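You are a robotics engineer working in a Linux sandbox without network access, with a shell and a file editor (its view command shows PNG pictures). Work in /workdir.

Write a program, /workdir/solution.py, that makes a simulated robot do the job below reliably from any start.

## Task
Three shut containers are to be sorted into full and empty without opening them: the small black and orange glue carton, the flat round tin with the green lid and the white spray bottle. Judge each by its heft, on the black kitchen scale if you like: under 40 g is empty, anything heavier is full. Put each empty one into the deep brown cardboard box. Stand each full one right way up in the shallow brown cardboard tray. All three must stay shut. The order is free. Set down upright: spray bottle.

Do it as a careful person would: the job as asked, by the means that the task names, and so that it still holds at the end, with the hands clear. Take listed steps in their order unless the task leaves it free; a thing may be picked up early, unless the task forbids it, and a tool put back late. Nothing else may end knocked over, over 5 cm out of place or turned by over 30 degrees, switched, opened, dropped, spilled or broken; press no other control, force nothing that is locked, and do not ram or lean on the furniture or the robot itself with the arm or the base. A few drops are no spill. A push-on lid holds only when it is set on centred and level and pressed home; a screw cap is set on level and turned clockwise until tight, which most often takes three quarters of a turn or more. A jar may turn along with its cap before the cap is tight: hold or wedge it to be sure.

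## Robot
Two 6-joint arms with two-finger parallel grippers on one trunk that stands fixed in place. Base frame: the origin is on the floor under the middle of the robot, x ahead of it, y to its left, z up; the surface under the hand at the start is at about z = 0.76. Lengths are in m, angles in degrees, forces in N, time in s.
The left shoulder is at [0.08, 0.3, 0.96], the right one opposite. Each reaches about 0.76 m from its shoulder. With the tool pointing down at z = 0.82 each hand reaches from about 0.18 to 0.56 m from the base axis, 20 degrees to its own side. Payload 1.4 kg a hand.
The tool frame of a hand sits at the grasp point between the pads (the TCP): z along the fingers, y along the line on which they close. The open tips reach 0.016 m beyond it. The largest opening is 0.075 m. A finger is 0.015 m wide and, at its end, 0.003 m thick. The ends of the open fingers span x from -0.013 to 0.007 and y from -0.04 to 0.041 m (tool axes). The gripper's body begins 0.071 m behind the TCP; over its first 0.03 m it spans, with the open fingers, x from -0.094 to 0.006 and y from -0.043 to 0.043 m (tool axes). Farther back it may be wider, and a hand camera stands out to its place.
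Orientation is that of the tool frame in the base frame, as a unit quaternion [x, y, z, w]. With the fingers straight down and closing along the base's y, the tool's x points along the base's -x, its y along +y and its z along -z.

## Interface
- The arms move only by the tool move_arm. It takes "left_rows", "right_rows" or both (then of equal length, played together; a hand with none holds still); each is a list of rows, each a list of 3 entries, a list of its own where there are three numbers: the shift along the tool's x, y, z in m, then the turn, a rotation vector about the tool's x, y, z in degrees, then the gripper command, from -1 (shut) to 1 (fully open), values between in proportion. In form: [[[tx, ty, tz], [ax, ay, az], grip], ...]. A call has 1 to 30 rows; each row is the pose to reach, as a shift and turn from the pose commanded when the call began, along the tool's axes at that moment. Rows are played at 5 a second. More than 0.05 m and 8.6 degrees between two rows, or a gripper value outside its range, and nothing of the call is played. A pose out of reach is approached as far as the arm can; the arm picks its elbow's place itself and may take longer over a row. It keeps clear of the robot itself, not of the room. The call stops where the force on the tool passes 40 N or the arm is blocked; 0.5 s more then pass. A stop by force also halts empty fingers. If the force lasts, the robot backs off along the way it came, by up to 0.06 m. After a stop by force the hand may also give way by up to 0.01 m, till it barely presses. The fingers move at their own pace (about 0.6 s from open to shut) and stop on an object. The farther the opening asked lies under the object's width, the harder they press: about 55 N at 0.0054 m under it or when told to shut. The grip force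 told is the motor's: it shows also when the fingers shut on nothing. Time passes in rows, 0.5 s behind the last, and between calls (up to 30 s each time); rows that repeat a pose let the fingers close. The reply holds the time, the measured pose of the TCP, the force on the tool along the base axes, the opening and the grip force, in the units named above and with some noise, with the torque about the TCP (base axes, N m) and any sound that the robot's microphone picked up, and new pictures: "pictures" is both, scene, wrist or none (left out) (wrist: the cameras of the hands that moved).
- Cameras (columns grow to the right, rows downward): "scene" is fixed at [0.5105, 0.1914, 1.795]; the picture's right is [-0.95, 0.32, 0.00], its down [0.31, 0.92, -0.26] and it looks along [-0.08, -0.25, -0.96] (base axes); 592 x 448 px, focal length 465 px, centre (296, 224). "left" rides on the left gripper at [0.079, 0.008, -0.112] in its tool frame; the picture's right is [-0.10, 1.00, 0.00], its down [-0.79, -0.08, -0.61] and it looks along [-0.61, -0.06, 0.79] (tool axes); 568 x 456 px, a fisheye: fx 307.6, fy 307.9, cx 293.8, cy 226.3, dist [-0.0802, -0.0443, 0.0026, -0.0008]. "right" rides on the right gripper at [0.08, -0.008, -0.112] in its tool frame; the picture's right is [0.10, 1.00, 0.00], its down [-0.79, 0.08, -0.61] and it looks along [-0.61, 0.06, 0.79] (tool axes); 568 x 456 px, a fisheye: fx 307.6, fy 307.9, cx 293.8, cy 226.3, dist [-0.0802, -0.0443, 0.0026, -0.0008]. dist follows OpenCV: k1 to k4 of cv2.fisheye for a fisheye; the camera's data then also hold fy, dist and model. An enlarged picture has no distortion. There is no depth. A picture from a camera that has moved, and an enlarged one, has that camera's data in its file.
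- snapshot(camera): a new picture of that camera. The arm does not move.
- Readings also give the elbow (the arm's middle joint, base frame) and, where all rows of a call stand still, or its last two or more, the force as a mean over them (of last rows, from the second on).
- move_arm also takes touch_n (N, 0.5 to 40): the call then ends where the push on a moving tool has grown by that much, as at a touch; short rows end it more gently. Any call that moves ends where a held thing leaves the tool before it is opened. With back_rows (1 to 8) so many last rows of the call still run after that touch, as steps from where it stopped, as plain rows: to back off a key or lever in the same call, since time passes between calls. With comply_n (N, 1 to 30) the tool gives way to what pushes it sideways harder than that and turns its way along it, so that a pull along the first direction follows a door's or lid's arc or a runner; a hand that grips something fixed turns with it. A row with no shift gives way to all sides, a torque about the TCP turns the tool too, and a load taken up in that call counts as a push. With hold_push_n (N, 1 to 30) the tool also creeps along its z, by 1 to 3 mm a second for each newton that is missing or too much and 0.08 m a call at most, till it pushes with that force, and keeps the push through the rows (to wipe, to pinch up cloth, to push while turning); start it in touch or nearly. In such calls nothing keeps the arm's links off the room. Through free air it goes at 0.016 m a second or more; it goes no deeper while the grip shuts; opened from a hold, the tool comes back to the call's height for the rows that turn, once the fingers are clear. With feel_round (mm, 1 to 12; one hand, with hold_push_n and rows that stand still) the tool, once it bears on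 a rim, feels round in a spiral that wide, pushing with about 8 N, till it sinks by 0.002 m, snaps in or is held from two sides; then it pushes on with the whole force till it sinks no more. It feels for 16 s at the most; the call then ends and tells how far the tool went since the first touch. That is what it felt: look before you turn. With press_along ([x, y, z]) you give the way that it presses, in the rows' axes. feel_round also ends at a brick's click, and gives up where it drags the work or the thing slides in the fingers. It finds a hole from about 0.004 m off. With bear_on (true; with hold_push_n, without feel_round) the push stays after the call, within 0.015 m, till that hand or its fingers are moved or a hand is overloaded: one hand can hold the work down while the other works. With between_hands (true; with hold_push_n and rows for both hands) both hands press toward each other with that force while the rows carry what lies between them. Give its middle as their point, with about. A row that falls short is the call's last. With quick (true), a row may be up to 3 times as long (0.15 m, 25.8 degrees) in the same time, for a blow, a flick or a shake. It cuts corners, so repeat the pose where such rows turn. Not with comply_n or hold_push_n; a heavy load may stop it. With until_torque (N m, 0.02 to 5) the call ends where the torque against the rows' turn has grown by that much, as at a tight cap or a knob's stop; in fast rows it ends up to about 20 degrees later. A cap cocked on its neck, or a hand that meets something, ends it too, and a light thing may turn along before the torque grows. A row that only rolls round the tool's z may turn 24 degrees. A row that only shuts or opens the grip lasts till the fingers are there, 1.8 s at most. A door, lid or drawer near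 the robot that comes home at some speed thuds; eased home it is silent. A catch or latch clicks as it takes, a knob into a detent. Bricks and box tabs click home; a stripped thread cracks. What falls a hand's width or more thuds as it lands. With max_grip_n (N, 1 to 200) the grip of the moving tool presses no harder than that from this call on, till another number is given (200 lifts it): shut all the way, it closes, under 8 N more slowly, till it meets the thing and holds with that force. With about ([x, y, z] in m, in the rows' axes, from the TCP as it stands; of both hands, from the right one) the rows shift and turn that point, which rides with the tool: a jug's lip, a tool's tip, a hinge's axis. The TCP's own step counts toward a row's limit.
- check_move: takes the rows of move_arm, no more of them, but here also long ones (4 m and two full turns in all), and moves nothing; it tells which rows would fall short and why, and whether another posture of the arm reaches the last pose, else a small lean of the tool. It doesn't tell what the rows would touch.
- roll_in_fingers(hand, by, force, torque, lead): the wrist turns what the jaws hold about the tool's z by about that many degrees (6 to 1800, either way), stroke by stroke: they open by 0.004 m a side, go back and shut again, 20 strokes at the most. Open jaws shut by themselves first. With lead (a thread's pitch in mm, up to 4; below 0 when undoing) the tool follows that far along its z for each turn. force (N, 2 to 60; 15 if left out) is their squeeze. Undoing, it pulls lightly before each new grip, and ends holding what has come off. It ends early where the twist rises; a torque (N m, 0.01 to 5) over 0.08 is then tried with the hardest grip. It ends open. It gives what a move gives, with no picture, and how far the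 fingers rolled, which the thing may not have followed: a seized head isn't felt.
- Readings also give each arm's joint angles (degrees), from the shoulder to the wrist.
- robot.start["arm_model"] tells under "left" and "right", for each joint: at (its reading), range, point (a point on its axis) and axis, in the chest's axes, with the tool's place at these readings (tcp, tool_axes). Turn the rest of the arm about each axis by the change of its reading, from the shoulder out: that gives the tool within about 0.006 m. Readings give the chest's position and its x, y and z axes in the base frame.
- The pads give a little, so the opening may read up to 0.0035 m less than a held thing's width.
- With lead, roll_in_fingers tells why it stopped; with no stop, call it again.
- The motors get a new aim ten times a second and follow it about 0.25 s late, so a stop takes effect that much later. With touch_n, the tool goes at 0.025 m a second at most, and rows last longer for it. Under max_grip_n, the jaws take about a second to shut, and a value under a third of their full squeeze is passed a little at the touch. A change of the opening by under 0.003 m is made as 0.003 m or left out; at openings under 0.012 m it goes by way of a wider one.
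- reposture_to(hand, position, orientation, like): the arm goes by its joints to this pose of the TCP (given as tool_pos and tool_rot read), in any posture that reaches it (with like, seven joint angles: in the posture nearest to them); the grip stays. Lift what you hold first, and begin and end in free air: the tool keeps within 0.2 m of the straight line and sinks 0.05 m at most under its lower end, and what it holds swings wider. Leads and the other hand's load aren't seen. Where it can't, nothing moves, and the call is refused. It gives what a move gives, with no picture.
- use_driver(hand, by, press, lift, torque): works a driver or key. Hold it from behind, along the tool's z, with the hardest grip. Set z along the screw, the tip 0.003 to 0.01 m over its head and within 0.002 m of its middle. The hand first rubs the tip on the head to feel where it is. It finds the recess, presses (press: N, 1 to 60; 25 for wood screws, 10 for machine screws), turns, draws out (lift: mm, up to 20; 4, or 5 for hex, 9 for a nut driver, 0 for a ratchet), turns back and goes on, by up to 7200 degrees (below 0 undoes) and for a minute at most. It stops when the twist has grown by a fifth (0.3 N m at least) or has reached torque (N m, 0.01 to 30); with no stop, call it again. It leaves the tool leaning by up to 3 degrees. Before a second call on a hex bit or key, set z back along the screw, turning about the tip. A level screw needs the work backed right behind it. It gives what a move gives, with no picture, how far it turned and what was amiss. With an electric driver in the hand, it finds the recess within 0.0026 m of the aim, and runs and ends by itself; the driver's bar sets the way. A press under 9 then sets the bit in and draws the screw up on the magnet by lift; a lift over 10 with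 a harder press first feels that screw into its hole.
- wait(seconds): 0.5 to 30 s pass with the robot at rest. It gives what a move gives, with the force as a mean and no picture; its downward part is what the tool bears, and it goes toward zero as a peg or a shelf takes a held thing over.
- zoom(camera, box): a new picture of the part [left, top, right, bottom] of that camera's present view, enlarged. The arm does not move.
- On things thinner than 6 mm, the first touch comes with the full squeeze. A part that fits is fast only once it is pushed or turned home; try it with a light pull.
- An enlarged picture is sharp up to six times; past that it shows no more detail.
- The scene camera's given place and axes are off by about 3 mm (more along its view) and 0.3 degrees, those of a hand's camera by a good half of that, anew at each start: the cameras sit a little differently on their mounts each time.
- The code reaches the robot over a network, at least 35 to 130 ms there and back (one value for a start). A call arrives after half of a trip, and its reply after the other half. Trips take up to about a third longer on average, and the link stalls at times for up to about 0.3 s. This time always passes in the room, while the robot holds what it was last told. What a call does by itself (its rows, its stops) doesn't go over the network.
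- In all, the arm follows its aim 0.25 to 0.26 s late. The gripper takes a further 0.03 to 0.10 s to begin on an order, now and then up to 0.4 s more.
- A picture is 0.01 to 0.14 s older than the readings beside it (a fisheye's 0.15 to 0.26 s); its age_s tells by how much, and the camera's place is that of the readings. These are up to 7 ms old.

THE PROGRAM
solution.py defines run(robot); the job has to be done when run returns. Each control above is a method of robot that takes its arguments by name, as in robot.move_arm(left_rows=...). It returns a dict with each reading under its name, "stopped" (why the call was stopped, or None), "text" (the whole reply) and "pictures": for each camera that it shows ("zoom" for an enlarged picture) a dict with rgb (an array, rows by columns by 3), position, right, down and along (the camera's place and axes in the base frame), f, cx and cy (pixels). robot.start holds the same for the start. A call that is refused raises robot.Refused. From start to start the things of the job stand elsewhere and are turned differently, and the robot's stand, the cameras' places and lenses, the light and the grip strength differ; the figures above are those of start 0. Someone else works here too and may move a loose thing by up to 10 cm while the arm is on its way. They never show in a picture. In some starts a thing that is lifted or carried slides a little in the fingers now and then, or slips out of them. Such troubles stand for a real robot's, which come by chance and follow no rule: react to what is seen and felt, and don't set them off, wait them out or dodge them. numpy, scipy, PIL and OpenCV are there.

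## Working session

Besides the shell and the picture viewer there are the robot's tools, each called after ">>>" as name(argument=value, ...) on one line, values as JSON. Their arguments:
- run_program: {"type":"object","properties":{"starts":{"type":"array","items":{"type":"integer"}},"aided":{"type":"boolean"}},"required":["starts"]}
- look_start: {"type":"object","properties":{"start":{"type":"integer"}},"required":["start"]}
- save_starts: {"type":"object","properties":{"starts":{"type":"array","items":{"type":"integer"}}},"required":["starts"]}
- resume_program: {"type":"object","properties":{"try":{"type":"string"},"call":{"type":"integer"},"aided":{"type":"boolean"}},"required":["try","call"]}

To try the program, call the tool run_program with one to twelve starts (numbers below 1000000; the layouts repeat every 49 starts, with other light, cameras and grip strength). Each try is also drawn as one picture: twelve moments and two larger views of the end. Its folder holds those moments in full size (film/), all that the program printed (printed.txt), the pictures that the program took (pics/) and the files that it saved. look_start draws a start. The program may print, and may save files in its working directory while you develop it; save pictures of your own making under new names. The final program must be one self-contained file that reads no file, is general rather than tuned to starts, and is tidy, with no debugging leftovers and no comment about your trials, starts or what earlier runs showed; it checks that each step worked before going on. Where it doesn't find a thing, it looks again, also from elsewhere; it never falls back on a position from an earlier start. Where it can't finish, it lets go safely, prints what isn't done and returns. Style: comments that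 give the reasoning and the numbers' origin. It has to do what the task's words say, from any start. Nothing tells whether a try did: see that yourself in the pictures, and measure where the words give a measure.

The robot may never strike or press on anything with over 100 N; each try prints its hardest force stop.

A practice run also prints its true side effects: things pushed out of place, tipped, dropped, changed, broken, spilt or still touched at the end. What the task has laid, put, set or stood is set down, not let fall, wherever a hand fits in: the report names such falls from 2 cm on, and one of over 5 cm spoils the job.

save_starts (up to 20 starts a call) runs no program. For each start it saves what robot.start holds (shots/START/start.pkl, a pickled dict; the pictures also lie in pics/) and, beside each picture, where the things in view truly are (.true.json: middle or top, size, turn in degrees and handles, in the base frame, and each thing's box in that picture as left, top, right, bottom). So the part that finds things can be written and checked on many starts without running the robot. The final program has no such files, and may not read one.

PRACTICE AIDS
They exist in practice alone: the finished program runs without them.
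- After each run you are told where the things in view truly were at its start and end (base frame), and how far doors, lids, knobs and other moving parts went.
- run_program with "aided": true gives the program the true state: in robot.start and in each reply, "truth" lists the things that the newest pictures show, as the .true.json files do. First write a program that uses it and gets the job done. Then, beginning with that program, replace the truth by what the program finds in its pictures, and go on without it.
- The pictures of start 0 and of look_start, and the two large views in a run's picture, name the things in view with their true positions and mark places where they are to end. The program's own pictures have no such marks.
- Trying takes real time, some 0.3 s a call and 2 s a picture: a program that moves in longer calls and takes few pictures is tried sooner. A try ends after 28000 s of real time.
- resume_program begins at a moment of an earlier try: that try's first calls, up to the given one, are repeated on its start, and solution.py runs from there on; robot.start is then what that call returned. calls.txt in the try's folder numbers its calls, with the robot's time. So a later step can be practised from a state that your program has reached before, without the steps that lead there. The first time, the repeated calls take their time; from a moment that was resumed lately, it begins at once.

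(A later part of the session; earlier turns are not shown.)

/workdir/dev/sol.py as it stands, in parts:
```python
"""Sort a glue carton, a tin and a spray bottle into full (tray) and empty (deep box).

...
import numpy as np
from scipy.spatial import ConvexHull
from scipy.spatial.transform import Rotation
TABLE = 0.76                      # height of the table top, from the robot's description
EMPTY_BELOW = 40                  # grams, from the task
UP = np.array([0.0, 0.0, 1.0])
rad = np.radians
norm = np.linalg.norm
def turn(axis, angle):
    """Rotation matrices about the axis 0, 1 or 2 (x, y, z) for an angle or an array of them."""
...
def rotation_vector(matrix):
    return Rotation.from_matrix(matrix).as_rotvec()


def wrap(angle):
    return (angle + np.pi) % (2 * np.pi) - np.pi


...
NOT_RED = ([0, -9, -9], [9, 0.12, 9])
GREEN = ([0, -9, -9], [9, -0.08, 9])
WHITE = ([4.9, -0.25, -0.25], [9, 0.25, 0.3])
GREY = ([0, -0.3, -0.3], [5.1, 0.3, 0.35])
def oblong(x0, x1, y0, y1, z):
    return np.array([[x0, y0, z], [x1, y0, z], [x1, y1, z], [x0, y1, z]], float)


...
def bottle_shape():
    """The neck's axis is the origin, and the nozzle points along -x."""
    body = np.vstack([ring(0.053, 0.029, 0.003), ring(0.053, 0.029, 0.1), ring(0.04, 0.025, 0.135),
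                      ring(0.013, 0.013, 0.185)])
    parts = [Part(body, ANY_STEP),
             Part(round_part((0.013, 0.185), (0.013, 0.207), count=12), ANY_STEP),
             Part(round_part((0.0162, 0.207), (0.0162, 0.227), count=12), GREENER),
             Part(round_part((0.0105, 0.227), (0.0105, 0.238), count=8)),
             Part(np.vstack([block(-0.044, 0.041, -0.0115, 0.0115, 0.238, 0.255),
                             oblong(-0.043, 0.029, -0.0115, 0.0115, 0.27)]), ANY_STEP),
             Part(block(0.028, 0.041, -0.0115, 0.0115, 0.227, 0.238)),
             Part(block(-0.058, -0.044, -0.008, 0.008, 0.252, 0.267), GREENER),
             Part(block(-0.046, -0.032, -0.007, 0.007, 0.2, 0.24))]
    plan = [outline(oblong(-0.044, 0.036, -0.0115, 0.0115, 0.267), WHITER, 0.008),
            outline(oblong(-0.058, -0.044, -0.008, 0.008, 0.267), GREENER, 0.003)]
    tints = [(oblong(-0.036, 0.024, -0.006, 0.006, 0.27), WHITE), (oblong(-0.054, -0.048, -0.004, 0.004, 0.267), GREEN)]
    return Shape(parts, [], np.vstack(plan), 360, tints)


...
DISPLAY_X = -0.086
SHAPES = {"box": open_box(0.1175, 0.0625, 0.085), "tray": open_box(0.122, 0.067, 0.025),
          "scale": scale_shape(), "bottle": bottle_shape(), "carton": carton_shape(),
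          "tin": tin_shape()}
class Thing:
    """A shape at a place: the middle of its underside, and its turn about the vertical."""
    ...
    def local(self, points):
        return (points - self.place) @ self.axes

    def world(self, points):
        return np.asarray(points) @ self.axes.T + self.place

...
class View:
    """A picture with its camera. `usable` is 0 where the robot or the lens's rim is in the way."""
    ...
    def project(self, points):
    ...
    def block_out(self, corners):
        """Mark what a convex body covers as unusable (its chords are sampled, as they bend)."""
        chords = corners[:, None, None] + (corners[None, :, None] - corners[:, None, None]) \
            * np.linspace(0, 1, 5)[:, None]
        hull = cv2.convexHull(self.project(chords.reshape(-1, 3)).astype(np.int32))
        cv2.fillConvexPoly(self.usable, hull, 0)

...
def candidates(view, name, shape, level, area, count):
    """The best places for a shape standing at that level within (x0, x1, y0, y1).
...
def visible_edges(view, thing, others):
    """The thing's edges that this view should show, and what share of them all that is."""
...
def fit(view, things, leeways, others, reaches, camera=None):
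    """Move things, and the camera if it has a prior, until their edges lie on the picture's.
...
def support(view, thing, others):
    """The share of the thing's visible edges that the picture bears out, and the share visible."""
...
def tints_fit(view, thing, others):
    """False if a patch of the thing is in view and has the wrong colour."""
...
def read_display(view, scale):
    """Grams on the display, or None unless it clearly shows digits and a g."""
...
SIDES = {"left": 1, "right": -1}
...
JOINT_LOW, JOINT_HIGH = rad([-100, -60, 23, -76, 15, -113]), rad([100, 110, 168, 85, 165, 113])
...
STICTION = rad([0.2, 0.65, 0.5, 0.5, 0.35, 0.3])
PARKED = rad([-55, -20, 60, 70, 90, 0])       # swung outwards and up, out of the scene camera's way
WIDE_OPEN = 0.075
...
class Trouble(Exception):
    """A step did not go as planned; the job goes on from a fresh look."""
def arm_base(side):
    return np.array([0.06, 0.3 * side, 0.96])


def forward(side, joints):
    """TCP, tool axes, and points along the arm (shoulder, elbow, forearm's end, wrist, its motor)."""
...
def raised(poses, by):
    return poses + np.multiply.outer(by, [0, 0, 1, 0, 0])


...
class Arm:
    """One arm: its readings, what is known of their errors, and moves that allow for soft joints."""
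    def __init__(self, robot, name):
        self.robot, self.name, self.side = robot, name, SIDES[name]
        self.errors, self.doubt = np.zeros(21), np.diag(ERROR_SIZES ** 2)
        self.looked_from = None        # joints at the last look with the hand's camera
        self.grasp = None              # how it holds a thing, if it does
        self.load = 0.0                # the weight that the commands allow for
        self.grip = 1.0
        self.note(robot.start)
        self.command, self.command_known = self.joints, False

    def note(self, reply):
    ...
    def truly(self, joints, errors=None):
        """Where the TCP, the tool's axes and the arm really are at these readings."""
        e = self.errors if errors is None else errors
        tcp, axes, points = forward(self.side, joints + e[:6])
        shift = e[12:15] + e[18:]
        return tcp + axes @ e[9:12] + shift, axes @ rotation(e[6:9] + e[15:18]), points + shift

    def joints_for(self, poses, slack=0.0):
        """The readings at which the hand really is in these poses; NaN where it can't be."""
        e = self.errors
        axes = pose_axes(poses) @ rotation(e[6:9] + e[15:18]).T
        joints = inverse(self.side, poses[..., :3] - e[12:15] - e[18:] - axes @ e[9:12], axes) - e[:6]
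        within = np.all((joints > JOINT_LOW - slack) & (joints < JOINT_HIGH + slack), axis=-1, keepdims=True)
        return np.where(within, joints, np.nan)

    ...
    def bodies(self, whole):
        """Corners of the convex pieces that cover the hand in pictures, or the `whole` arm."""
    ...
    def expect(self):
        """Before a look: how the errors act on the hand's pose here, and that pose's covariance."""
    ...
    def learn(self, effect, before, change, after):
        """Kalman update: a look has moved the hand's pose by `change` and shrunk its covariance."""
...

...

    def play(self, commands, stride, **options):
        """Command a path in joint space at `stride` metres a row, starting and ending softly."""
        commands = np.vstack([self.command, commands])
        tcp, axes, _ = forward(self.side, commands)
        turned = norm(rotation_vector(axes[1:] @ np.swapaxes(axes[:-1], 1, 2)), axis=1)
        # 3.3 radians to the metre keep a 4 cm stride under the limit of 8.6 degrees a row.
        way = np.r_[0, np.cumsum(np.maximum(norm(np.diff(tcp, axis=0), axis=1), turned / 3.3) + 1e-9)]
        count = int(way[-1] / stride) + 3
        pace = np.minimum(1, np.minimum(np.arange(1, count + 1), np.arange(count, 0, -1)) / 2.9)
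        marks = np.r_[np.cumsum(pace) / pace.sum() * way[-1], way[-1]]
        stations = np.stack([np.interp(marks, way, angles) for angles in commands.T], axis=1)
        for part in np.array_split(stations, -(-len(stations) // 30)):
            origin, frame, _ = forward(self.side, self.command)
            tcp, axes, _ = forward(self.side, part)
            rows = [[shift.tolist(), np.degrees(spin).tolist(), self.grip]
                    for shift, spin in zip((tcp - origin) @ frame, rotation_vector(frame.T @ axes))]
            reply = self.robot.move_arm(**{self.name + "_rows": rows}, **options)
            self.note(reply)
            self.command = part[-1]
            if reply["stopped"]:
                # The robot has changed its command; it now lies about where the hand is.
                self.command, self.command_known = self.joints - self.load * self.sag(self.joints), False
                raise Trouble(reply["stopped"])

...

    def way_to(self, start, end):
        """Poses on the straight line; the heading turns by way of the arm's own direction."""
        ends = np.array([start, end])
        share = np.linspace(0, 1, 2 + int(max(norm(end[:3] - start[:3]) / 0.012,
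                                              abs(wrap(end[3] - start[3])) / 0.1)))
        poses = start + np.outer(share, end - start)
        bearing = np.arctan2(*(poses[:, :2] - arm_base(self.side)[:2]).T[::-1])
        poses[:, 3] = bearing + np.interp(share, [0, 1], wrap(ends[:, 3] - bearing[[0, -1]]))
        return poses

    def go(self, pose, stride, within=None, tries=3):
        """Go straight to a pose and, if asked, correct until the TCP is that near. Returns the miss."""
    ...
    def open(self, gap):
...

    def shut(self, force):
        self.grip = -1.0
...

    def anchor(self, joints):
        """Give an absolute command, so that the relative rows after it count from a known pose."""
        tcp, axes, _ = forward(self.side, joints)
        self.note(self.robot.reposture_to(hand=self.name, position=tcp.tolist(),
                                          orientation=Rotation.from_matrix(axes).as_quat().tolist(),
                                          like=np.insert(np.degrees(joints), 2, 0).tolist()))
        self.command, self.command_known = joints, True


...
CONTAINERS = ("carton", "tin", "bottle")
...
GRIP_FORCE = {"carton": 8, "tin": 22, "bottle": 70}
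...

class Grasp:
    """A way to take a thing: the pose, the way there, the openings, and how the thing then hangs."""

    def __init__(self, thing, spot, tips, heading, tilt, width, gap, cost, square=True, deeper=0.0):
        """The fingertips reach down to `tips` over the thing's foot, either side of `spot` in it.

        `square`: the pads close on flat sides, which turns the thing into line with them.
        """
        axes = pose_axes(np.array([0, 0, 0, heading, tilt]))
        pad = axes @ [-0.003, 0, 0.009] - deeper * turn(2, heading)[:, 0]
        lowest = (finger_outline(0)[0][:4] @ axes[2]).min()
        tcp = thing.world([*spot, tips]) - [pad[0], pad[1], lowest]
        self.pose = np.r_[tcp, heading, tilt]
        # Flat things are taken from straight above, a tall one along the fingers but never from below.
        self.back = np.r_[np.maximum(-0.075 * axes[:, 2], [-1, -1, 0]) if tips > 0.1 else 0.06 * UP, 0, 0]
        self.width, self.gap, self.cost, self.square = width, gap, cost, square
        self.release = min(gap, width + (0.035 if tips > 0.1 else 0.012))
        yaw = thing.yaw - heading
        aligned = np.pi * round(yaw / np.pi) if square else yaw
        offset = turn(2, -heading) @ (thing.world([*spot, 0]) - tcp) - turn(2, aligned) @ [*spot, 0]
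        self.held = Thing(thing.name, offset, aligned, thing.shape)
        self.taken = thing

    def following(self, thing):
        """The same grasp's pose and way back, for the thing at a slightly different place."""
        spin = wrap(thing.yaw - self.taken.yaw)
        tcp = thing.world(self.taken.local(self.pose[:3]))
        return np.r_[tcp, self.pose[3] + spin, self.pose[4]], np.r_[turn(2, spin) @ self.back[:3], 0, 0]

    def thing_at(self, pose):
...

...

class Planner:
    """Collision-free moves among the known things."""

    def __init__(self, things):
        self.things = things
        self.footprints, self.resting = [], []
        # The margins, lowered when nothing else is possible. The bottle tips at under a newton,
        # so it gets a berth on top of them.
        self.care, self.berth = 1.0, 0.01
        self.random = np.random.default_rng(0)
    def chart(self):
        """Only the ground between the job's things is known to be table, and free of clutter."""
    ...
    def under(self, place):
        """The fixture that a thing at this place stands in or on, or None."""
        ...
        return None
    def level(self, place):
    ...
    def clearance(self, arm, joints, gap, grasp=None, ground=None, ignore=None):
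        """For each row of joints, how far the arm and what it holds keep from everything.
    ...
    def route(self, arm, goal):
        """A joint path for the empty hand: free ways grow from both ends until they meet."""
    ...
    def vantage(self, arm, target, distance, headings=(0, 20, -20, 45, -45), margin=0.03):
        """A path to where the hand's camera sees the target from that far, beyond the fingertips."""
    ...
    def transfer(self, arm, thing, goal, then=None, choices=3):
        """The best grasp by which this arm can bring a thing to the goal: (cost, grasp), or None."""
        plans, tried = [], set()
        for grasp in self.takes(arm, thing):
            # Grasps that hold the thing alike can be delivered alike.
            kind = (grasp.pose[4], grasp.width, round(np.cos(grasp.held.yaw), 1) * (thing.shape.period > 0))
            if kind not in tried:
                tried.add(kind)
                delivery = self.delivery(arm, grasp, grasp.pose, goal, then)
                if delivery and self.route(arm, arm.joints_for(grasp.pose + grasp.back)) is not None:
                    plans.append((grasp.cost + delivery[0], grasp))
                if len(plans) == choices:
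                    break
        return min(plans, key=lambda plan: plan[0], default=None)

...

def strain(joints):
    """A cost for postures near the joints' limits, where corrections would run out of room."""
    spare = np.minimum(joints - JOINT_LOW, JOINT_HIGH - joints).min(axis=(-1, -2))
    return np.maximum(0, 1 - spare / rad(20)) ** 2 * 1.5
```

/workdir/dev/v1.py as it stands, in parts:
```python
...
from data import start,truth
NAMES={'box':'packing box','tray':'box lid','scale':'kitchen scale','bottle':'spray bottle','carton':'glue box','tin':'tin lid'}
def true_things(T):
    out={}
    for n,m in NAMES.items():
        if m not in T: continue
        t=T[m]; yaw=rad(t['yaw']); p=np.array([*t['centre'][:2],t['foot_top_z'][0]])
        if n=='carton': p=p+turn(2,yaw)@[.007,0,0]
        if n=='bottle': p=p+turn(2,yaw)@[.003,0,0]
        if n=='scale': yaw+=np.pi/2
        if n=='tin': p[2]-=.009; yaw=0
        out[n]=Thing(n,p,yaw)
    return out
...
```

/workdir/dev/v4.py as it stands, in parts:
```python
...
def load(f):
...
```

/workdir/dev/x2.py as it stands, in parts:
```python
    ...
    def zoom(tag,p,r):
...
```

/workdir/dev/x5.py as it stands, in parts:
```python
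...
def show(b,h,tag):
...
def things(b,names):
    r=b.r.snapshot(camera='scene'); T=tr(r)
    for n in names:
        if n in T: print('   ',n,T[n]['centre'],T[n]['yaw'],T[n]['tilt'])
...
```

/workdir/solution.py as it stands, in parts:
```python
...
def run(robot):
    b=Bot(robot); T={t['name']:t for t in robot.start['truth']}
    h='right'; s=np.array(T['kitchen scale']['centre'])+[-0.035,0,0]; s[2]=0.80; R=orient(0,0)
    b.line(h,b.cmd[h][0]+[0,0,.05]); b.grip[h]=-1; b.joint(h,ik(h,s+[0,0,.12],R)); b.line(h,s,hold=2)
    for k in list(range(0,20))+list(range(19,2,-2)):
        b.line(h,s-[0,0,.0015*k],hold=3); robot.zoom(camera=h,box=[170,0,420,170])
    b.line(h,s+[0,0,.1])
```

View /workdir/dev/m.png

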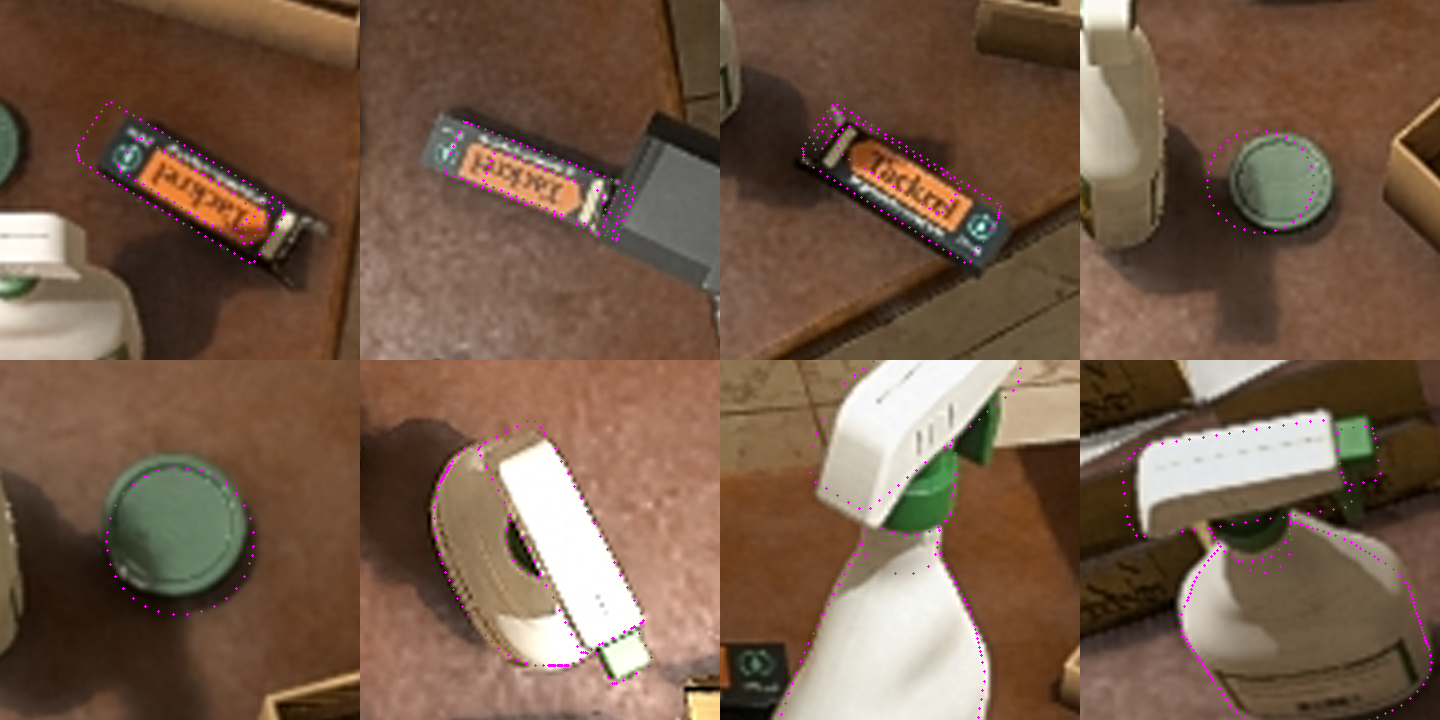

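```bash
cd /workdir; python3 - <<'E'
p='src/10_shapes.py'; s=open(p).read()
s=s.replace("0.267), GREEN)]","0.267), NOT_RED)]").replace("GREEN = ([0, -9, -9], [9, -0.08, 9])\n","")
open(p,'w').write(s)

p='src/30_arm.py'; s=open(p).read()
a=s.index("    def play(self"); b=s.index("    def way_to(self")
s=s[:a]+'''    def play(self, commands, strides):
        """Command a path in joint space at so many metres a row, starting and ending softly."""
        commands = np.vstack([self.command, commands])
        tcp, axes, _ = forward(self.side, commands)
        turned = norm(rotation_vector(axes[1:] @ np.swapaxes(axes[:-1], 1, 2)), axis=1)
        # 3.3 radians to the metre keep a 4 cm stride under the limit of 8.6 degrees a row.
        steps = np.maximum(norm(np.diff(tcp, axis=0), axis=1), turned / 3.3)
        way = np.r_[0, np.cumsum(steps / strides + 1e-9)]
        count = int(way[-1]) + 3
        pace = np.minimum(1, np.minimum(np.arange(1, count + 1), np.arange(count, 0, -1)) / 2.9)
        marks = np.r_[np.cumsum(pace) / pace.sum() * way[-1], way[-1]]
        stations = np.stack([np.interp(marks, way, angles) for angles in commands.T], axis=1)
        for part in np.array_split(stations, -(-len(stations) // 30)):
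            origin, frame, _ = forward(self.side, self.command)
            tcp, axes, _ = forward(self.side, part)
            rows = [[shift.tolist(), np.degrees(spin).tolist(), self.grip]
                    for shift, spin in zip((tcp - origin) @ frame, rotation_vector(frame.T @ axes))]
            reply = self.robot.move_arm(**{self.name + "_rows": rows})
            self.note(reply)
            self.command = part[-1]
            if reply["stopped"]:
                # The robot has changed its command; it now lies about where the hand is.
                self.command = self.joints - self.load * self.sag(self.joints)
                raise Trouble(f"the {self.name} arm was stopped: {reply['stopped']}")
            if self.grasp and not self.holds():
                raise Trouble(f"the {self.grasp.held.name} has slipped out")

    def holds(self):
        # The pads give by up to 3.5 mm, and a thing that sits askew keeps them a little wider.
        return self.grasp is not None and abs(self.gap - self.grasp.width) < 0.007

    def follow(self, path, strides, trim=0.0):
        """Follow a joint path, leading each joint by its stiction and by its sag under the load."""
        path = np.atleast_2d(path)
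        if np.isnan(path).any():
            raise Trouble(f"the {self.name} arm can't reach along its way")
        leans = [np.zeros(6)]
        for move in np.diff(np.vstack([self.joints, path]), axis=0):
            leans.append(np.clip(leans[-1] + move / rad(0.2), -1, 1))
        self.lead = STICTION * leans[-1]
        self.play(path + STICTION * leans[1:] - self.load * self.sag(path) + trim, strides)

    def heft(self):
        """The weight that hangs from the hand, judged by how far the joints have given way."""
        sag, given = self.sag(self.joints) / STICTION, (self.joints - self.command + self.lead) / STICTION
        return sag @ given / (sag @ sag)

'''+s[b:]
s=s.replace("""        self.command, self.command_known = self.joints, False
""","""        self.command, self.lead = self.joints, np.zeros(6)
""").replace("self.command, self.command_known = joints, True","self.command = joints")
s=s.replace("""        self.load = 0.0                # the weight""","""        self.way_out = None            # a pose to back off to, while the hand is at a thing
        self.load = 0.0                # the weight""")
open(p,'w').write(s)

p='src/40_plan.py'; s=open(p).read()
s=s.replace('''    def following(self, thing):
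        """The same grasp's pose and way back, for the thing at a slightly different place."""
        spin = wrap(thing.yaw - self.taken.yaw)
        tcp = thing.world(self.taken.local(self.pose[:3]))
        return np.r_[tcp, self.pose[3] + spin, self.pose[4]], np.r_[turn(2, spin) @ self.back[:3], 0, 0]
''','''    def follow(self, thing):
        """Shift the grasp to the thing as it has been seen anew."""
        self.back[:3] = turn(2, thing.yaw - self.taken.yaw) @ self.back[:3]
        self.pose, self.taken = carried_along(self.pose, self.taken, thing), thing

    def closed_at(self, pose):
        """The fingers centre the thing between them, but the rest of a miss stays in the hold."""
        miss = (pose - self.pose)[:3] @ turn(2, self.pose[3])
        self.held, self.pose = self.held.moved(-miss * [1, 0, 1]), pose
''')
s=s.replace('''class Grasp:
''','''def carried_along(pose, before, after):
    """A pose that keeps its place relative to a thing whose known place has changed."""
    return np.r_[after.world(before.local(pose[:3])), pose[3] + wrap(after.yaw - before.yaw), pose[4]]


class Grasp:
''')
s=s.replace("        self.taken = thing\n","        self.taken, self.route = thing, None\n")
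s=s.replace("""                if delivery and self.route(arm, arm.joints_for(grasp.pose + grasp.back)) is not None:
""","""                grasp.route = delivery and self.route(arm, arm.joints_for(grasp.pose + grasp.back))
                if grasp.route is not None:
""")
s=s.replace('''def strain(joints):
    """A cost for postures near the joints' limits, where corrections would run out of room."""
    spare = np.minimum(joints - JOINT_LOW, JOINT_HIGH - joints).min(axis=(-1, -2))
    return np.maximum(0, 1 - spare / rad(20)) ** 2 * 1.5


''','')
s=s.replace('''class Planner:
''','''def strain(joints):
    """A cost for postures near the joints' limits, where corrections would run out of room."""
    spare = np.minimum(joints - JOINT_LOW, JOINT_HIGH - joints).min(axis=(-1, -2))
    return np.maximum(0, 1 - spare / rad(20)) ** 2 * 1.5


class Planner:
''')
open(p,'w').write(s)
E
cat > src/45_lookout.py <<'E'
# ---------------------------------------------------------------------------------------------
# Keeping track of the things
# ---------------------------------------------------------------------------------------------

WITHIN_REACH = (0.25, 0.88, -0.7, 0.6)      # x and y limits of the table that the arms can work on


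class Lookout:
    """Keeps the known things, and what is known of the arms' errors, true to the pictures."""

    def __init__(self, robot, arms, planner):
        self.robot, self.arms, self.planner, self.things = robot, arms, planner, planner.things
        self.last_seen = {}

    def held(self):
        """Bring the places of held things up to date, and return their names."""
        carried = [arm.grasp.thing_at(arm.pose()) for arm in self.arms if arm.grasp]
        self.things.update((thing.name, thing) for thing in carried)
        return [thing.name for thing in carried]

    def lose(self, name):
        if name in self.things:
            self.last_seen[name] = self.things.pop(name)

    def view(self, camera, box=None):
        """A new picture, or an enlarged part of one, with the robot blocked out."""
        if box:
            view = View(self.robot.zoom(camera=camera, box=box)["pictures"]["zoom"])
        else:
            view = View(self.robot.snapshot(camera=camera)["pictures"][camera])
        for arm in self.arms:
            if camera == arm.name:      # its place is reckoned from the readings and shares their errors
                tcp, axes, _ = arm.truly(arm.joints)
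                view.shift(np.r_[rotation_vector(axes @ arm.axes.T), tcp - arm.tcp], arm.tcp)
            if camera in (arm.name, "scene"):
                for body in arm.bodies(whole=camera == "scene"):
                    view.block_out(body)
        return view

    def close_up(self, camera, view, points):
        pixels, size = view.project(points), np.array(view.rgb.shape[1::-1])
        middle = (pixels.min(axis=0) + pixels.max(axis=0)) / 2
        half = np.minimum(np.maximum(np.ptp(pixels, axis=0) / 2 + 10, 40), size / 2)
        middle = np.clip(middle, half, size - half)
        return self.view(camera, np.r_[middle - half, middle + half].astype(int).tolist())

    def sightings(self, camera, view, name, area):
        """Places where the view shows this thing, as (how well, thing), each checked close up."""
        others, shape, found = list(self.things.values()), SHAPES[name], []
        for score, thing in candidates(view, name, shape, TABLE, area, 4):
            if name in CONTAINERS:      # on the scale or in a box it is a little nearer the camera
                sight = thing.place + shape.plan[0, 0, 2] * UP - view.eye
                thing = thing.moved(sight / sight[2] * (self.planner.level(thing.place) - TABLE))
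            thing = fit(view, [thing], [0.01], others, (3, 2, 2))[0][0]
            borne, share = support(view, thing, others)
            again = any(norm(thing.place - other.place) < 0.01 for _, other in found)
            if score > 0.45 and borne > 0.5 and share > 0.25 and not again and tints_fit(view, thing, others):
                if camera == "scene":
                    close = self.close_up(camera, view, thing.world(shape.corners))
                    thing = fit(close, [thing], [0.005], others, (12, 8, 5, 3))[0][0]
                    borne = (borne + support(close, thing, others)[0]) / 2
                if borne > 0.6:
                    found.append((borne + score, thing))
        return found

    def search(self, camera, view, names):
        """Look for these things, and put them on the list where they are found."""
        # Box and tray look alike from above, so they compete for the same sightings.
        for rivals in (("box", "tray"), ("scale",), ("bottle",), ("carton",), ("tin",)):
            wanted = [name for name in rivals if name in names]
            found = [pair for name in wanted for pair in self.sightings(camera, view, name, WITHIN_REACH)]
            for _, thing in sorted(found, key=lambda pair: -pair[0]):
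                taken = any(norm(self.things[name].place - thing.place) < 0.08
                            for name in rivals if name != thing.name and name in self.things)
                if thing.name in wanted and not taken:
                    self.things[thing.name] = thing
                    wanted.remove(thing.name)
        if len(self.things) > 0:
            self.planner.chart()

    def survey(self):
        """Check all things with the scene camera, and search for those that aren't where they were."""
        view, held = self.view("scene"), self.held()
        others = list(self.things.values())
        doubted = [name for name in SHAPES if name not in self.things]
        for thing in others:
            # Hand and scene camera may disagree by a few millimetres without anything having moved.
            seen = fit(view, [thing], [0.004], others, (3, 2, 2))[0][0]
            borne, share = support(view, seen, others)
            if thing.name not in held and share > 0.25:
                if borne < 0.75 or norm(seen.place - thing.place) > 0.004:
                    doubted.append(thing.name)
                if borne < 0.4 and share > 0.4:
                    self.lose(thing.name)
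        self.search("scene", view, doubted)

    def look(self, arm, target=None):
        """Correct the arm's readings, and the target's place, by a picture of the hand's camera."""
        effect, before = arm.expect()
        view, pivot, held = self.view(arm.name), arm.truly(arm.joints)[0], self.held()
        others = list(self.things.values())
        things = [thing for thing in others
                  if thing.name not in held and visible_edges(view, thing, others)[1] > 0.1]

        def attempt(things, pan, reaches):
            trial, spin = copy.copy(view), view.axes[:, :2] @ pan
            change = np.r_[spin, np.cross(view.eye - pivot, spin)]       # a turn about the lens
            trial.shift(change, pivot)
            leeways = [0.008 if thing.name == target else 0.002 for thing in things]
            fitted, change, after = fit(trial, things, leeways, others, reaches, (pivot + change[3:], before, change))
            supports = [support(trial, thing, others) for thing in fitted]
            score = sum((borne - 0.3) * share * (1 + (thing.name == target))
                        for thing, (borne, share) in zip(fitted, supports))
            return score, pan, trial, fitted, supports, change, after

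        # A fit only finds edges within about 2 degrees, so it starts from a grid of camera turns
        # as wide as the doubt about the camera's aim and the target's place.
        distance = norm(self.things[target].place - view.eye) if target else 0.3
        doubt = np.sqrt(np.trace(before[:3, :3]) / 3 + (np.trace(before[3:, 3:]) / 3 + 0.004 ** 2) / distance ** 2)
        grid = rad(2.5) * np.array(list(itertools.product(range(-4, 5), repeat=2)))
        best = max((attempt(things, pan, (10, 6, 3)) for pan in grid[norm(grid, axis=1) < 2.5 * doubt]),
                   key=lambda result: result[0])
        things = [thing for thing, (borne, _) in zip(things, best[4]) if borne > 0.4]
        score, _, view, fitted, supports, change, after = attempt(things, best[1], (10, 6, 4, 3, 2))
        believable = score > 0.1 and change @ np.linalg.solve(before, change) < 40
        if believable:
            arm.learn(effect, before, change, after)
        seen = [thing for thing, (borne, _) in zip(fitted, supports) if thing.name == target and borne > 0.5]
        if target and not (believable and seen):
            self.lose(target)
            raise Trouble(f"the {target} isn't where it was")
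        self.things.update((thing.name, thing) for thing in seen)
        return view

    def read_scale(self, arm):
        """Grams on the display if two enlarged pictures agree on them, else None."""
        view, scale = self.look(arm, "scale"), self.things["scale"]
        frame = scale.world(oblong(DISPLAY_X - 0.02, DISPLAY_X + 0.02, -0.04, 0.04, 0.018))
        readings = []
        for _ in range(2):
            close = self.close_up(arm.name, view, frame)
            readings.append(read_display(close, fit(close, [scale], [0.003], [], (16, 10, 6, 4))[0][0]))
        return readings[0] if readings[0] == readings[1] else None


E
cat > src/50_job.py <<'E'
# ---------------------------------------------------------------------------------------------
# The job
# ---------------------------------------------------------------------------------------------

# Metres a row (at 5 rows a second). The soft arm swings wide of a fast path by centimetres.
FAST, CARRYING, HEAVY_CARRYING, SLOW = 0.04, 0.02, 0.012, 0.008
SURELY_HEAVY = 2.5                 # N: well over both 40 g and what the joints' friction can feign
MOST_STEPS = 30
# (care, berth) in the order in which they are tried; see Planner.
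MARGINS = ((1, 0.01), (0.5, 0.01), (0.5, 0), (0.2, 0))


class Job:
    def __init__(self, robot):
        self.arms = [Arm(robot, name) for name in SIDES]
        self.things = {}
        self.planner = Planner(self.things)
        self.lookout = Lookout(robot, self.arms, self.planner)
        self.goals = {}                # "box" or "tray" for each container that has been judged
        # Only the bottle is large enough to be felt, so only it is first taken towards the tray.
        self.too_light_to_feel = {"carton", "tin"}
        self.zero = 0                  # what the empty scale shows

    # -- What is to be done ---------------------------------------------------------------------

    def stands_in(self, name):
        fixture = name in self.things and self.planner.under(self.things[name].place)
        return fixture.name if fixture else None

    def undone(self):
        return [name for name in CONTAINERS if name not in self.goals or self.stands_in(name) != self.goals[name]]

    def next_goal(self, name):
        return self.goals.get(name, "scale" if name in self.too_light_to_feel else "tray")

    def nearest_arm(self, place):
        return min(self.arms, key=lambda arm: norm(place - arm_base(arm.side)))

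    # -- Moving the empty hand ------------------------------------------------------------------

    def travel(self, arm, path):
        """Follow a route, the slower the nearer it comes to anything."""
        room = self.planner.clearance(arm, path, arm.gap)
        arm.follow(path, np.clip(0.5 * minimum_filter1d(room, 9), 0.012, FAST))

    def withdraw(self, arm):
        """Let go and back off, then park out of the scene camera's way."""
        if arm.grasp or arm.grip == -1:
            gap, arm.grasp = (arm.grasp.release if arm.grasp else WIDE_OPEN), None
            if arm.load:
                arm.load = 0.0
                arm.go(arm.pose(), SLOW)
            arm.open(gap)
        if arm.way_out is not None:
            way_out, arm.way_out = arm.way_out, None
            arm.go(way_out, 0.012)
        if norm(arm.joints - PARKED) > rad(5):
            self.planner.care, self.planner.berth = MARGINS[0]
            path = self.planner.route(arm, PARKED)
            if path is None:
                arm.go(raised(arm.pose(), 0.03), SLOW)
                raise Trouble(f"the {arm.name} arm finds no way out")
            self.travel(arm, path)
            arm.grip = 1.0
            arm.anchor(PARKED)
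        if arm.gap < WIDE_OPEN - 0.002:
            arm.open(WIDE_OPEN)

    def visit(self, arm, place, distance, headings=(0, 20, -20, 45, -45)):
        """Bring the hand's camera to where it sees this place; False if there is no way."""
        self.planner.care, self.planner.berth = MARGINS[0]
        path = self.planner.vantage(arm, np.array(place), distance, headings)
        if path is not None:
            self.travel(arm, path)
        return path is not None

    def get_ready(self):
        """Clear the scene camera's view, find the things, and let each arm learn its errors."""
        for arm in self.arms:
            # Up first, since the hands may start just over a box and nothing has been seen yet.
            arm.anchor(arm.joints)
            if arm.tcp[2] < TABLE + 0.2:
                arm.go(arm.pose() + [-0.03, 0, 0.07, 0, 0], CARRYING)
            arm.follow(np.linspace(arm.joints, PARKED, 20), FAST)
            arm.anchor(PARKED)
        self.lookout.survey()
        for arm in self.arms:
            # Far first, where much is in view; then nearer and turned, to tell the errors apart.
            for place, distance, headings in (((0.48, 0.15 * arm.side), 0.36, (0, 20, -20)),
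                                              ((0.48, 0.3 * arm.side), 0.3, (30, 45, -30, 0)),
                                              ((0.52, 0.05 * arm.side), 0.3, (-30, -45, 30, 0))):
                if self.visit(arm, (*place, TABLE), distance, headings):
                    self.lookout.look(arm)
            self.withdraw(arm)

    def look_around(self):
        """Search with the hands' cameras for what the scene camera doesn't show."""
        for name in SHAPES:
            likely = [thing.place for thing in (self.lookout.last_seen.get(name), self.things.get("box")) if thing]
            everywhere = [np.array([x, y, TABLE]) for x in (0.5, 0.65) for y in (-0.5, -0.25, 0, 0.25, 0.45)]
            for place in likely + everywhere:
                arm = self.nearest_arm(place)
                if name not in self.things:
                    self.withdraw(next(other for other in self.arms if other is not arm))
                    if self.visit(arm, place, 0.34):
                        view = self.lookout.look(arm)
                        self.lookout.search(arm.name, view, [name for name in SHAPES if name not in self.things])
        for arm in self.arms:
            self.withdraw(arm)

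    def read_scale(self):
        """Read the display, from other sides too if glare or a shadow spoils it."""
        display = self.things["scale"].world([DISPLAY_X + 0.02, 0, 0.018])
        arm = self.nearest_arm(display)
        for distance, headings in ((0.25, (0, 15, -15)), (0.23, (35, 50, 25)), (0.23, (-35, -50, -25)), (0.32, (0, 20))):
            if self.visit(arm, display, distance, headings):
                grams = self.lookout.read_scale(arm)
                if grams is not None:
                    return grams
        raise Trouble("the scale's display can't be read")

    def weigh(self, name):
        grams = self.read_scale() - self.zero
        if self.stands_in(name) != "scale" or grams <= 0:
            self.lookout.lose(name)
            raise Trouble(f"the {name} doesn't bear on the scale")
        self.goals[name] = "box" if grams < EMPTY_BELOW else "tray"
        print(f"The {name} weighs {grams} g.")

    # -- Taking and setting down ----------------------------------------------------------------

    def take(self, arm, grasp):
        name, planned = grasp.taken.name, grasp.taken
        self.travel(arm, grasp.route)
        if grasp.gap < WIDE_OPEN:
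            arm.open(grasp.gap)
        # Look from the end of the route and once more half way in, just short of the thing.
        for share in (0.5, 0):
            self.lookout.look(arm, name)
            grasp.follow(self.things[name])
            if norm(grasp.taken.place - planned.place) > 0.02:
                raise Trouble(f"the {name} has been moved")
            arm.way_out = grasp.pose + grasp.back
            arm.go(grasp.pose + (share + 0.5) * grasp.back, SLOW, within=0.003, tries=2 - 2 * bool(share))
            miss = arm.go(grasp.pose + share * grasp.back, SLOW, within=0.003, tries=2 - bool(share))
        if norm(miss) > 0.008:
            raise Trouble(f"the hand can't get round the {name}")
        grasp.closed_at(arm.pose())
        arm.shut(GRIP_FORCE[name])
        arm.grasp = grasp
        if not arm.holds():
            raise Trouble(f"the fingers haven't closed on the {name}")

    def lift(self, arm):
        """Take up the weight by degrees, so that the arm neither sags nor drags the thing, and heft it."""
        start, name = arm.grasp.pose, arm.grasp.held.name
        while arm.go(raised(start, 0.015), SLOW)[2] < -0.009:
            arm.load += 1.5
            if arm.load > 14:          # the payload
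                raise Trouble(f"the {name} doesn't come up")
        arm.go(raised(start, 0.025), SLOW)
        weight = arm.heft()
        arm.load = weight if weight > SURELY_HEAVY else 0.0
        if weight <= SURELY_HEAVY:
            self.too_light_to_feel.add(name)
        elif name not in self.goals:
            self.goals[name] = "tray"
            print(f"The {name} weighs about {weight / 0.00981:.0f} g.")

    def plan_delivery(self, arm, goals):
        """The first of these (goal, test of the spot) that the held thing can be brought to."""
        for goal, then in [*goals, ("table", None)]:
            for self.planner.care, self.planner.berth in MARGINS:
                if goal == "table" or goal in self.things:
                    delivery = self.planner.delivery(arm, arm.grasp, arm.pose(), goal, then)
                    if delivery:
                        return goal, *delivery[1:]
        raise Trouble(f"there is no place for the {arm.grasp.held.name}")

    def bring(self, arm, goals):
        """Carry the held thing to over its place, making sure that this is still as it was."""
        name, stride = arm.grasp.held.name, HEAVY_CARRYING if arm.load else CARRYING
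        for _ in range(4):
            goal, pose, way = self.plan_delivery(arm, goals)
            arm.way_out = None
            arm.follow(arm.joints_for(np.vstack([arm.way_to(arm.pose(), way[0]), way])[1:], rad(3)), stride)
            before = dict(self.things)
            self.lookout.survey()
            if goal in self.things and name != "bottle":      # the bottle fills the hand camera's view
                self.lookout.look(arm, goal)
            moved = [other for other, thing in before.items() if other != name and (
                other not in self.things or norm(self.things[other].place - thing.place) > 0.008)]
            if not moved:
                return carried_along(pose, before[goal], self.things[goal]) if goal != "table" else pose
        raise Trouble("the things keep moving")

    def set_down(self, arm, pose):
        grasp = arm.grasp
        arm.go(np.r_[pose[:2], arm.pose()[2], pose[3:]], SLOW, within=0.003, tries=2)
        arm.go(raised(pose, 0.012), SLOW, within=0.004, tries=1)
        # Aim a little under the surface: the soft arm then rests the thing on it with about 1 N.
        miss = arm.go(raised(pose, -0.005), 0.005)
        if miss[2] > 0.02:
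            arm.go(raised(pose, 0.06), SLOW)
            raise Trouble(f"the {grasp.held.name} has met something on its way down")
        arm.load = 0.0
        arm.go(np.r_[pose[:2], arm.pose()[2] - 0.002, pose[3:]], 0.005)
        pose = arm.pose()
        thing = grasp.thing_at(pose)
        self.things[thing.name] = thing.moved((self.planner.level(thing.place) - thing.place[2]) * UP)
        arm.grasp = None
        arm.open(grasp.release)
        back = np.r_[turn(2, pose[3] - grasp.pose[3]) @ grasp.back[:3], 0, 0]
        arm.go(pose + back, SLOW)
        self.lookout.look(arm, thing.name)

    def move_next(self):
        """Move one container on: what lies on the scale first, the bottle that could tip last."""
        on_scale = [name for name in CONTAINERS if self.stands_in(name) == "scale"]
        names = sorted(self.undone(), key=lambda name: name not in on_scale)
        for (self.planner.care, self.planner.berth), name in itertools.product(MARGINS, names):
            goal = self.next_goal(name)
            if name in self.things and goal in self.things and not (goal == "scale" and on_scale):
                plan = self.planner.plan(self.arms, self.things[name], goal)
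                if plan:
                    arm, grasp, first_goal, then = plan
                    self.take(arm, grasp)
                    self.lift(arm)
                    goals = [(first_goal, then)] if self.next_goal(name) == goal else [(self.next_goal(name), None)]
                    self.set_down(arm, self.bring(arm, goals))
                    return True
        return False

    def step(self):
        """One step from a fresh look. False when nothing more is to be done, or can be."""
        for arm in self.arms:
            if arm.holds():
                self.set_down(arm, self.bring(arm, [(self.next_goal(arm.grasp.held.name), None)]))
        for name in CONTAINERS:
            if name not in self.goals and self.stands_in(name) == "scale":
                self.weigh(name)
        for arm in self.arms:
            self.withdraw(arm)
        self.lookout.survey()
        if len(self.things) < len(SHAPES):
            self.look_around()
        return self.move_next()

    def work(self):
        self.get_ready()
        for _ in range(MOST_STEPS):
            try:
                if not self.step():
                    break
            except Trouble as trouble:
                print(f"Trying again: {trouble}.")
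        undone = self.undone()
        print(f"Not done: the {', the '.join(undone)}." if undone else "All three are sorted.")


def run(robot):
    Job(robot).work()
E
sed -i 's/^from scipy.spatial import ConvexHull/from scipy.ndimage import minimum_filter1d\nfrom scipy.spatial import ConvexHull/' src/00_head.py
cat > dev/debug.py <<'E'


# ===== development wrapper =====
import time as _time, pickle as _pickle, traceback as _tb
np.set_printoptions(precision=1, suppress=True, linewidth=220)
_LOG = open('log.txt', 'w'); _S = {'t': 0, 'n': 0, 'truth': {}, 'pic': 0, 'cpu': _time.process_time()}
_print = print
def log(*a): _print(f"[{_S['n']:3d} {_S['t']:5.1f} c{_time.process_time()-_S['cpu']:3.0f}]", *a, file=_LOG, flush=True)
def print(*a): log('PRINT', *a); _print(*[str(x)[:110] for x in a])
_NAMES = {'box': 'packing box', 'tray': 'box lid', 'scale': 'kitchen scale', 'bottle': 'spray bottle', 'carton': 'glue box', 'tin': 'tin lid'}
def _true(n):
    t = _S['truth'].get(_NAMES[n])
    if not t: return None
    yaw = rad(t['yaw']); p = np.array([*t['centre'][:2], t['foot_top_z'][0]])
    if n == 'carton': p = p + turn(2, yaw) @ [.007, 0, 0]
    if n == 'bottle': p = p + turn(2, yaw) @ [.003, 0, 0]
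    if n == 'scale': yaw += np.pi / 2
    if n == 'tin': p[2] -= .009; yaw = 0
    return Thing(n, p, yaw)
def _desc(t):
    s = f"{t.name}{t.place*1000}@{np.degrees(wrap(t.yaw)):.0f}"; T = _true(t.name)
    if T is not None:
        per = t.shape.period or 1e9
        s += f" err{(t.place-T.place)*1000}@{np.degrees(wrap((t.yaw-T.yaw)*2*np.pi/per)*per/2/np.pi)*(per<9):.0f}"
    return s
class _Robot:
    def __init__(s, r):
        s.r = r; s.start = r.start; s.Refused = r.Refused
        for t in r.start.get('truth') or []: _S['truth'][t['name']] = t
    def __getattr__(s, k):
        f = getattr(s.r, k)
        def g(**kw):
            rep = f(**kw); _S['n'] += 1; _S['t'] = rep.get('time_s', _S['t'])
            if k == 'snapshot':
                for t in rep.get('truth') or []: _S['truth'][t['name']] = t
            if rep.get('stopped'): log('STOPPED', rep['text'][:500].replace('\n', ' | '))
            for line in rep['text'].split('\n'):
                if 'sound' in line.lower() or 'heard' in line.lower(): log('SOUND', line)
            return rep
        return g
def _wrap(cls, name, after=None, before=None):
    f = getattr(cls, name)
    def g(*a, **k):
        if before: before(*a, **k)
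        r = f(*a, **k)
        if after: after(r, *a, **k)
        return r
    setattr(cls, name, g)
def _P(p): return np.r_[p[:3] * 1000, np.degrees(wrap(p[3:]))]
def _draw(view, things, tag):
    im = cv2.resize(np.ascontiguousarray(view.rgb[..., ::-1]), None, fx=1.5, fy=1.5, interpolation=cv2.INTER_CUBIC)
    m = cv2.resize(view.usable, im.shape[1::-1]) < .5; im[m] = im[m] * 0.6 + np.array([60, 0, 0])
    for t in things:
        for u in view.project(visible_edges(view, t, things)[0][:, 0]): cv2.circle(im, (int(u[0] * 1.5), int(u[1] * 1.5)), 1, (255, 0, 255), -1)
    cv2.imwrite(f"o{_S['n']:03d}_{tag}.jpg", im)
def _after_view(v, s, camera, box=None):
    if not box: _S['view'] = v
_wrap(Lookout, 'view', _after_view)
def _after_survey(r, s):
    v = _S['view']; O = list(s.things.values()); _draw(v, O, 'scene')
    log('survey', ' '.join('%s:%.2f/%.2f' % (t.name, *support(v, t, O)) for t in O))
    for t in O:
        if _S.get('last' + t.name) is not t: log('     ', _desc(t)); _S['last' + t.name] = t
_wrap(Lookout, 'survey', _after_survey)
_wrap(Lookout, 'sightings', lambda r, s, cam, v, n, *a: log('   sightings', cam, n, [(round(float(b), 2), (t.place[:2] * 1000).round().tolist()) for b, t in r]))
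_wrap(Lookout, 'lose', None, lambda s, n: log('LOSE', n))
_look = Lookout.look
def _look2(s, arm, target=None):
    p0 = arm.pose(); t0 = s.things.get(target); O0 = list(s.things.values())
    try: v = _look(s, arm, target)
    except Trouble: _draw(_S['view'], O0, 'fail' + arm.name); raise
    O = list(s.things.values()); _draw(v, O, arm.name)
    log('look', arm.name, target, 'dpose', _P(arm.pose() - p0), 'dthing', t0 and (s.things[target].place - t0.place)[:2] * 1000,
        ' '.join('%s:%.2f/%.2f' % (t.name, *u) for t in O if (u := support(v, t, O))[1] > .1), _desc(s.things[target]) if target else '')
    return v
Lookout.look = _look2
_wrap(Lookout, 'read_scale', lambda r, *a: log('read', r))
_wrap(Arm, 'go', lambda r, s, pose, *a, **k: log('   go', s.name, _P(pose), 'miss', _P(s.pose() - pose), 'load %.1f heft %.1f gap %.1f' % (s.load, s.heft(), s.gap * 1000)))
_wrap(Arm, 'shut', lambda r, s, f: log('   shut gap %.1f' % (s.gap * 1000), _P(s.pose())))
_wrap(Job, 'take', None, lambda s, arm, g: log('TAKE', arm.name, g.taken.name, _P(g.pose), 'gap', g.gap, 'cost %.1f' % g.cost, 'care', s.planner.care, s.planner.berth, 'skew %.0f' % np.degrees(wrap(g.pose[3] - g.taken.yaw))))
_wrap(Job, 'plan_delivery', lambda r, s, arm, goals: log('DELIVER', r[0], _P(r[1]), 'height %.0f' % (1000 * (r[2][0, 2] - r[1][2])), 'care', s.planner.care, s.planner.berth))
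_wrap(Job, 'set_down', None, lambda s, arm, pose: log('SETDOWN', _P(pose), 'at', _P(arm.pose())))
_wrap(Job, 'look_around', None, lambda s: log('LOOKAROUND', [n for n in SHAPES if n not in s.things]))
_run = run
def run(robot):
    try: _run(_Robot(robot))
    except Exception: log(_tb.format_exc()); _print('CRASH', _tb.format_exc()[-300:])
    log('END'); _print('calls', _S['n'], 'time', _S['t'], 'cpu %.0f' % (_time.process_time() - _S['cpu']))
E
cat > dev/build.sh <<'E'
cd /workdir; cat src/[0-9]*.py > dev/sol.py
if [ "$1" = dbg ]; then cat dev/sol.py dev/debug.py > solution.py; fi
if [ "$1" = final ]; then cp dev/sol.py solution.py; fi
python3 -m py_compile dev/sol.py
E
sh dev/build.sh dbg; python3 -m pyflakes dev/sol.py 2>/dev/null | head
```

```text
(no output)
```

>>> run_program(starts=[6], aided=true)

```text
start 6: the program ran to its end; ended at 349 s after 186 calls; force stops 0; side effects: none; picture: runs/014_start6/film.png
truly, at the start (base frame, m): glue box middle [0.364, -0.051, 0.773], turned -29.0 degrees; packing box middle [0.459, -0.215, 0.802], turned -22.0 degrees; needle tin middle [0.5, -0.05, 0.768], turned 90.0 degrees; carton lid top [0.384, 0.254, 0.764], turned -98.0 degrees; spray bottle middle [0.576, 0.067, 0.895], turned -13.0 degrees; box lid middle [0.384, 0.254, 0.772], turned -98.0 degrees; kitchen scale middle [0.43, -0.47, 0.769], turned -90.0 degrees; mixing cup middle [0.6, 0.3, 0.781], turned 90.0 degrees; slotted base middle [0.62, -0.31, 0.763], turned 94.0 degrees; kitchen scale tare button middle [0.344, -0.525, 0.779], slid to -0.0 (shut 0.0, open 0.002); spray bottle trigger middle [0.54, 0.075, 0.985], turned to -0.0 degrees (shut 0.0, open 20.0); tin lid middle [0.5, -0.05, 0.774], turned 90.0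 degrees; glue cap middle [0.67, 0.356, 0.771], turned -144.0 degrees; glue box flap middle [0.32, -0.027, 0.777], turned to 90.0 degrees (shut 90.0, open 0.0); napkin holder middle [0.665, 0.175, 0.797], turned 88.0 degrees; glue tube middle [0.707, 0.375, 0.766], turned -144.0 degrees
truly, at the end (base frame, m): glue box middle [0.454, -0.212, 0.777], turned -22.0 degrees; packing box middle [0.459, -0.215, 0.802], turned -22.0 degrees; carton lid top [0.384, 0.254, 0.764], turned -99.0 degrees; spray bottle middle [0.394, 0.305, 0.899], turned 36.0 degrees; spray bottle trigger middle [0.365, 0.283, 0.989], turned to -0.0 degrees (shut 0.0, open 20.0)
truly, parts that move: kitchen scale tare button slides from 0 (shut) to 2 (open) mm: -0 at the start, -0 to -0 on the way, -0 at the end; spray bottle trigger turns from 0 (shut) to 20 (open) degrees: -0 at the start, -0 to -0 on the way, -0 at the end; glue box flap turns from 90 (shut) to 0 (open) degrees: 90 at the start, 90 to 90 on the way, 90 at the end
The carton weighs 6 g.
The tin weighs 57 g.
The bottle weighs about 707 g.
All three are sorted.
calls 186 time 347.6 cpu 38
```

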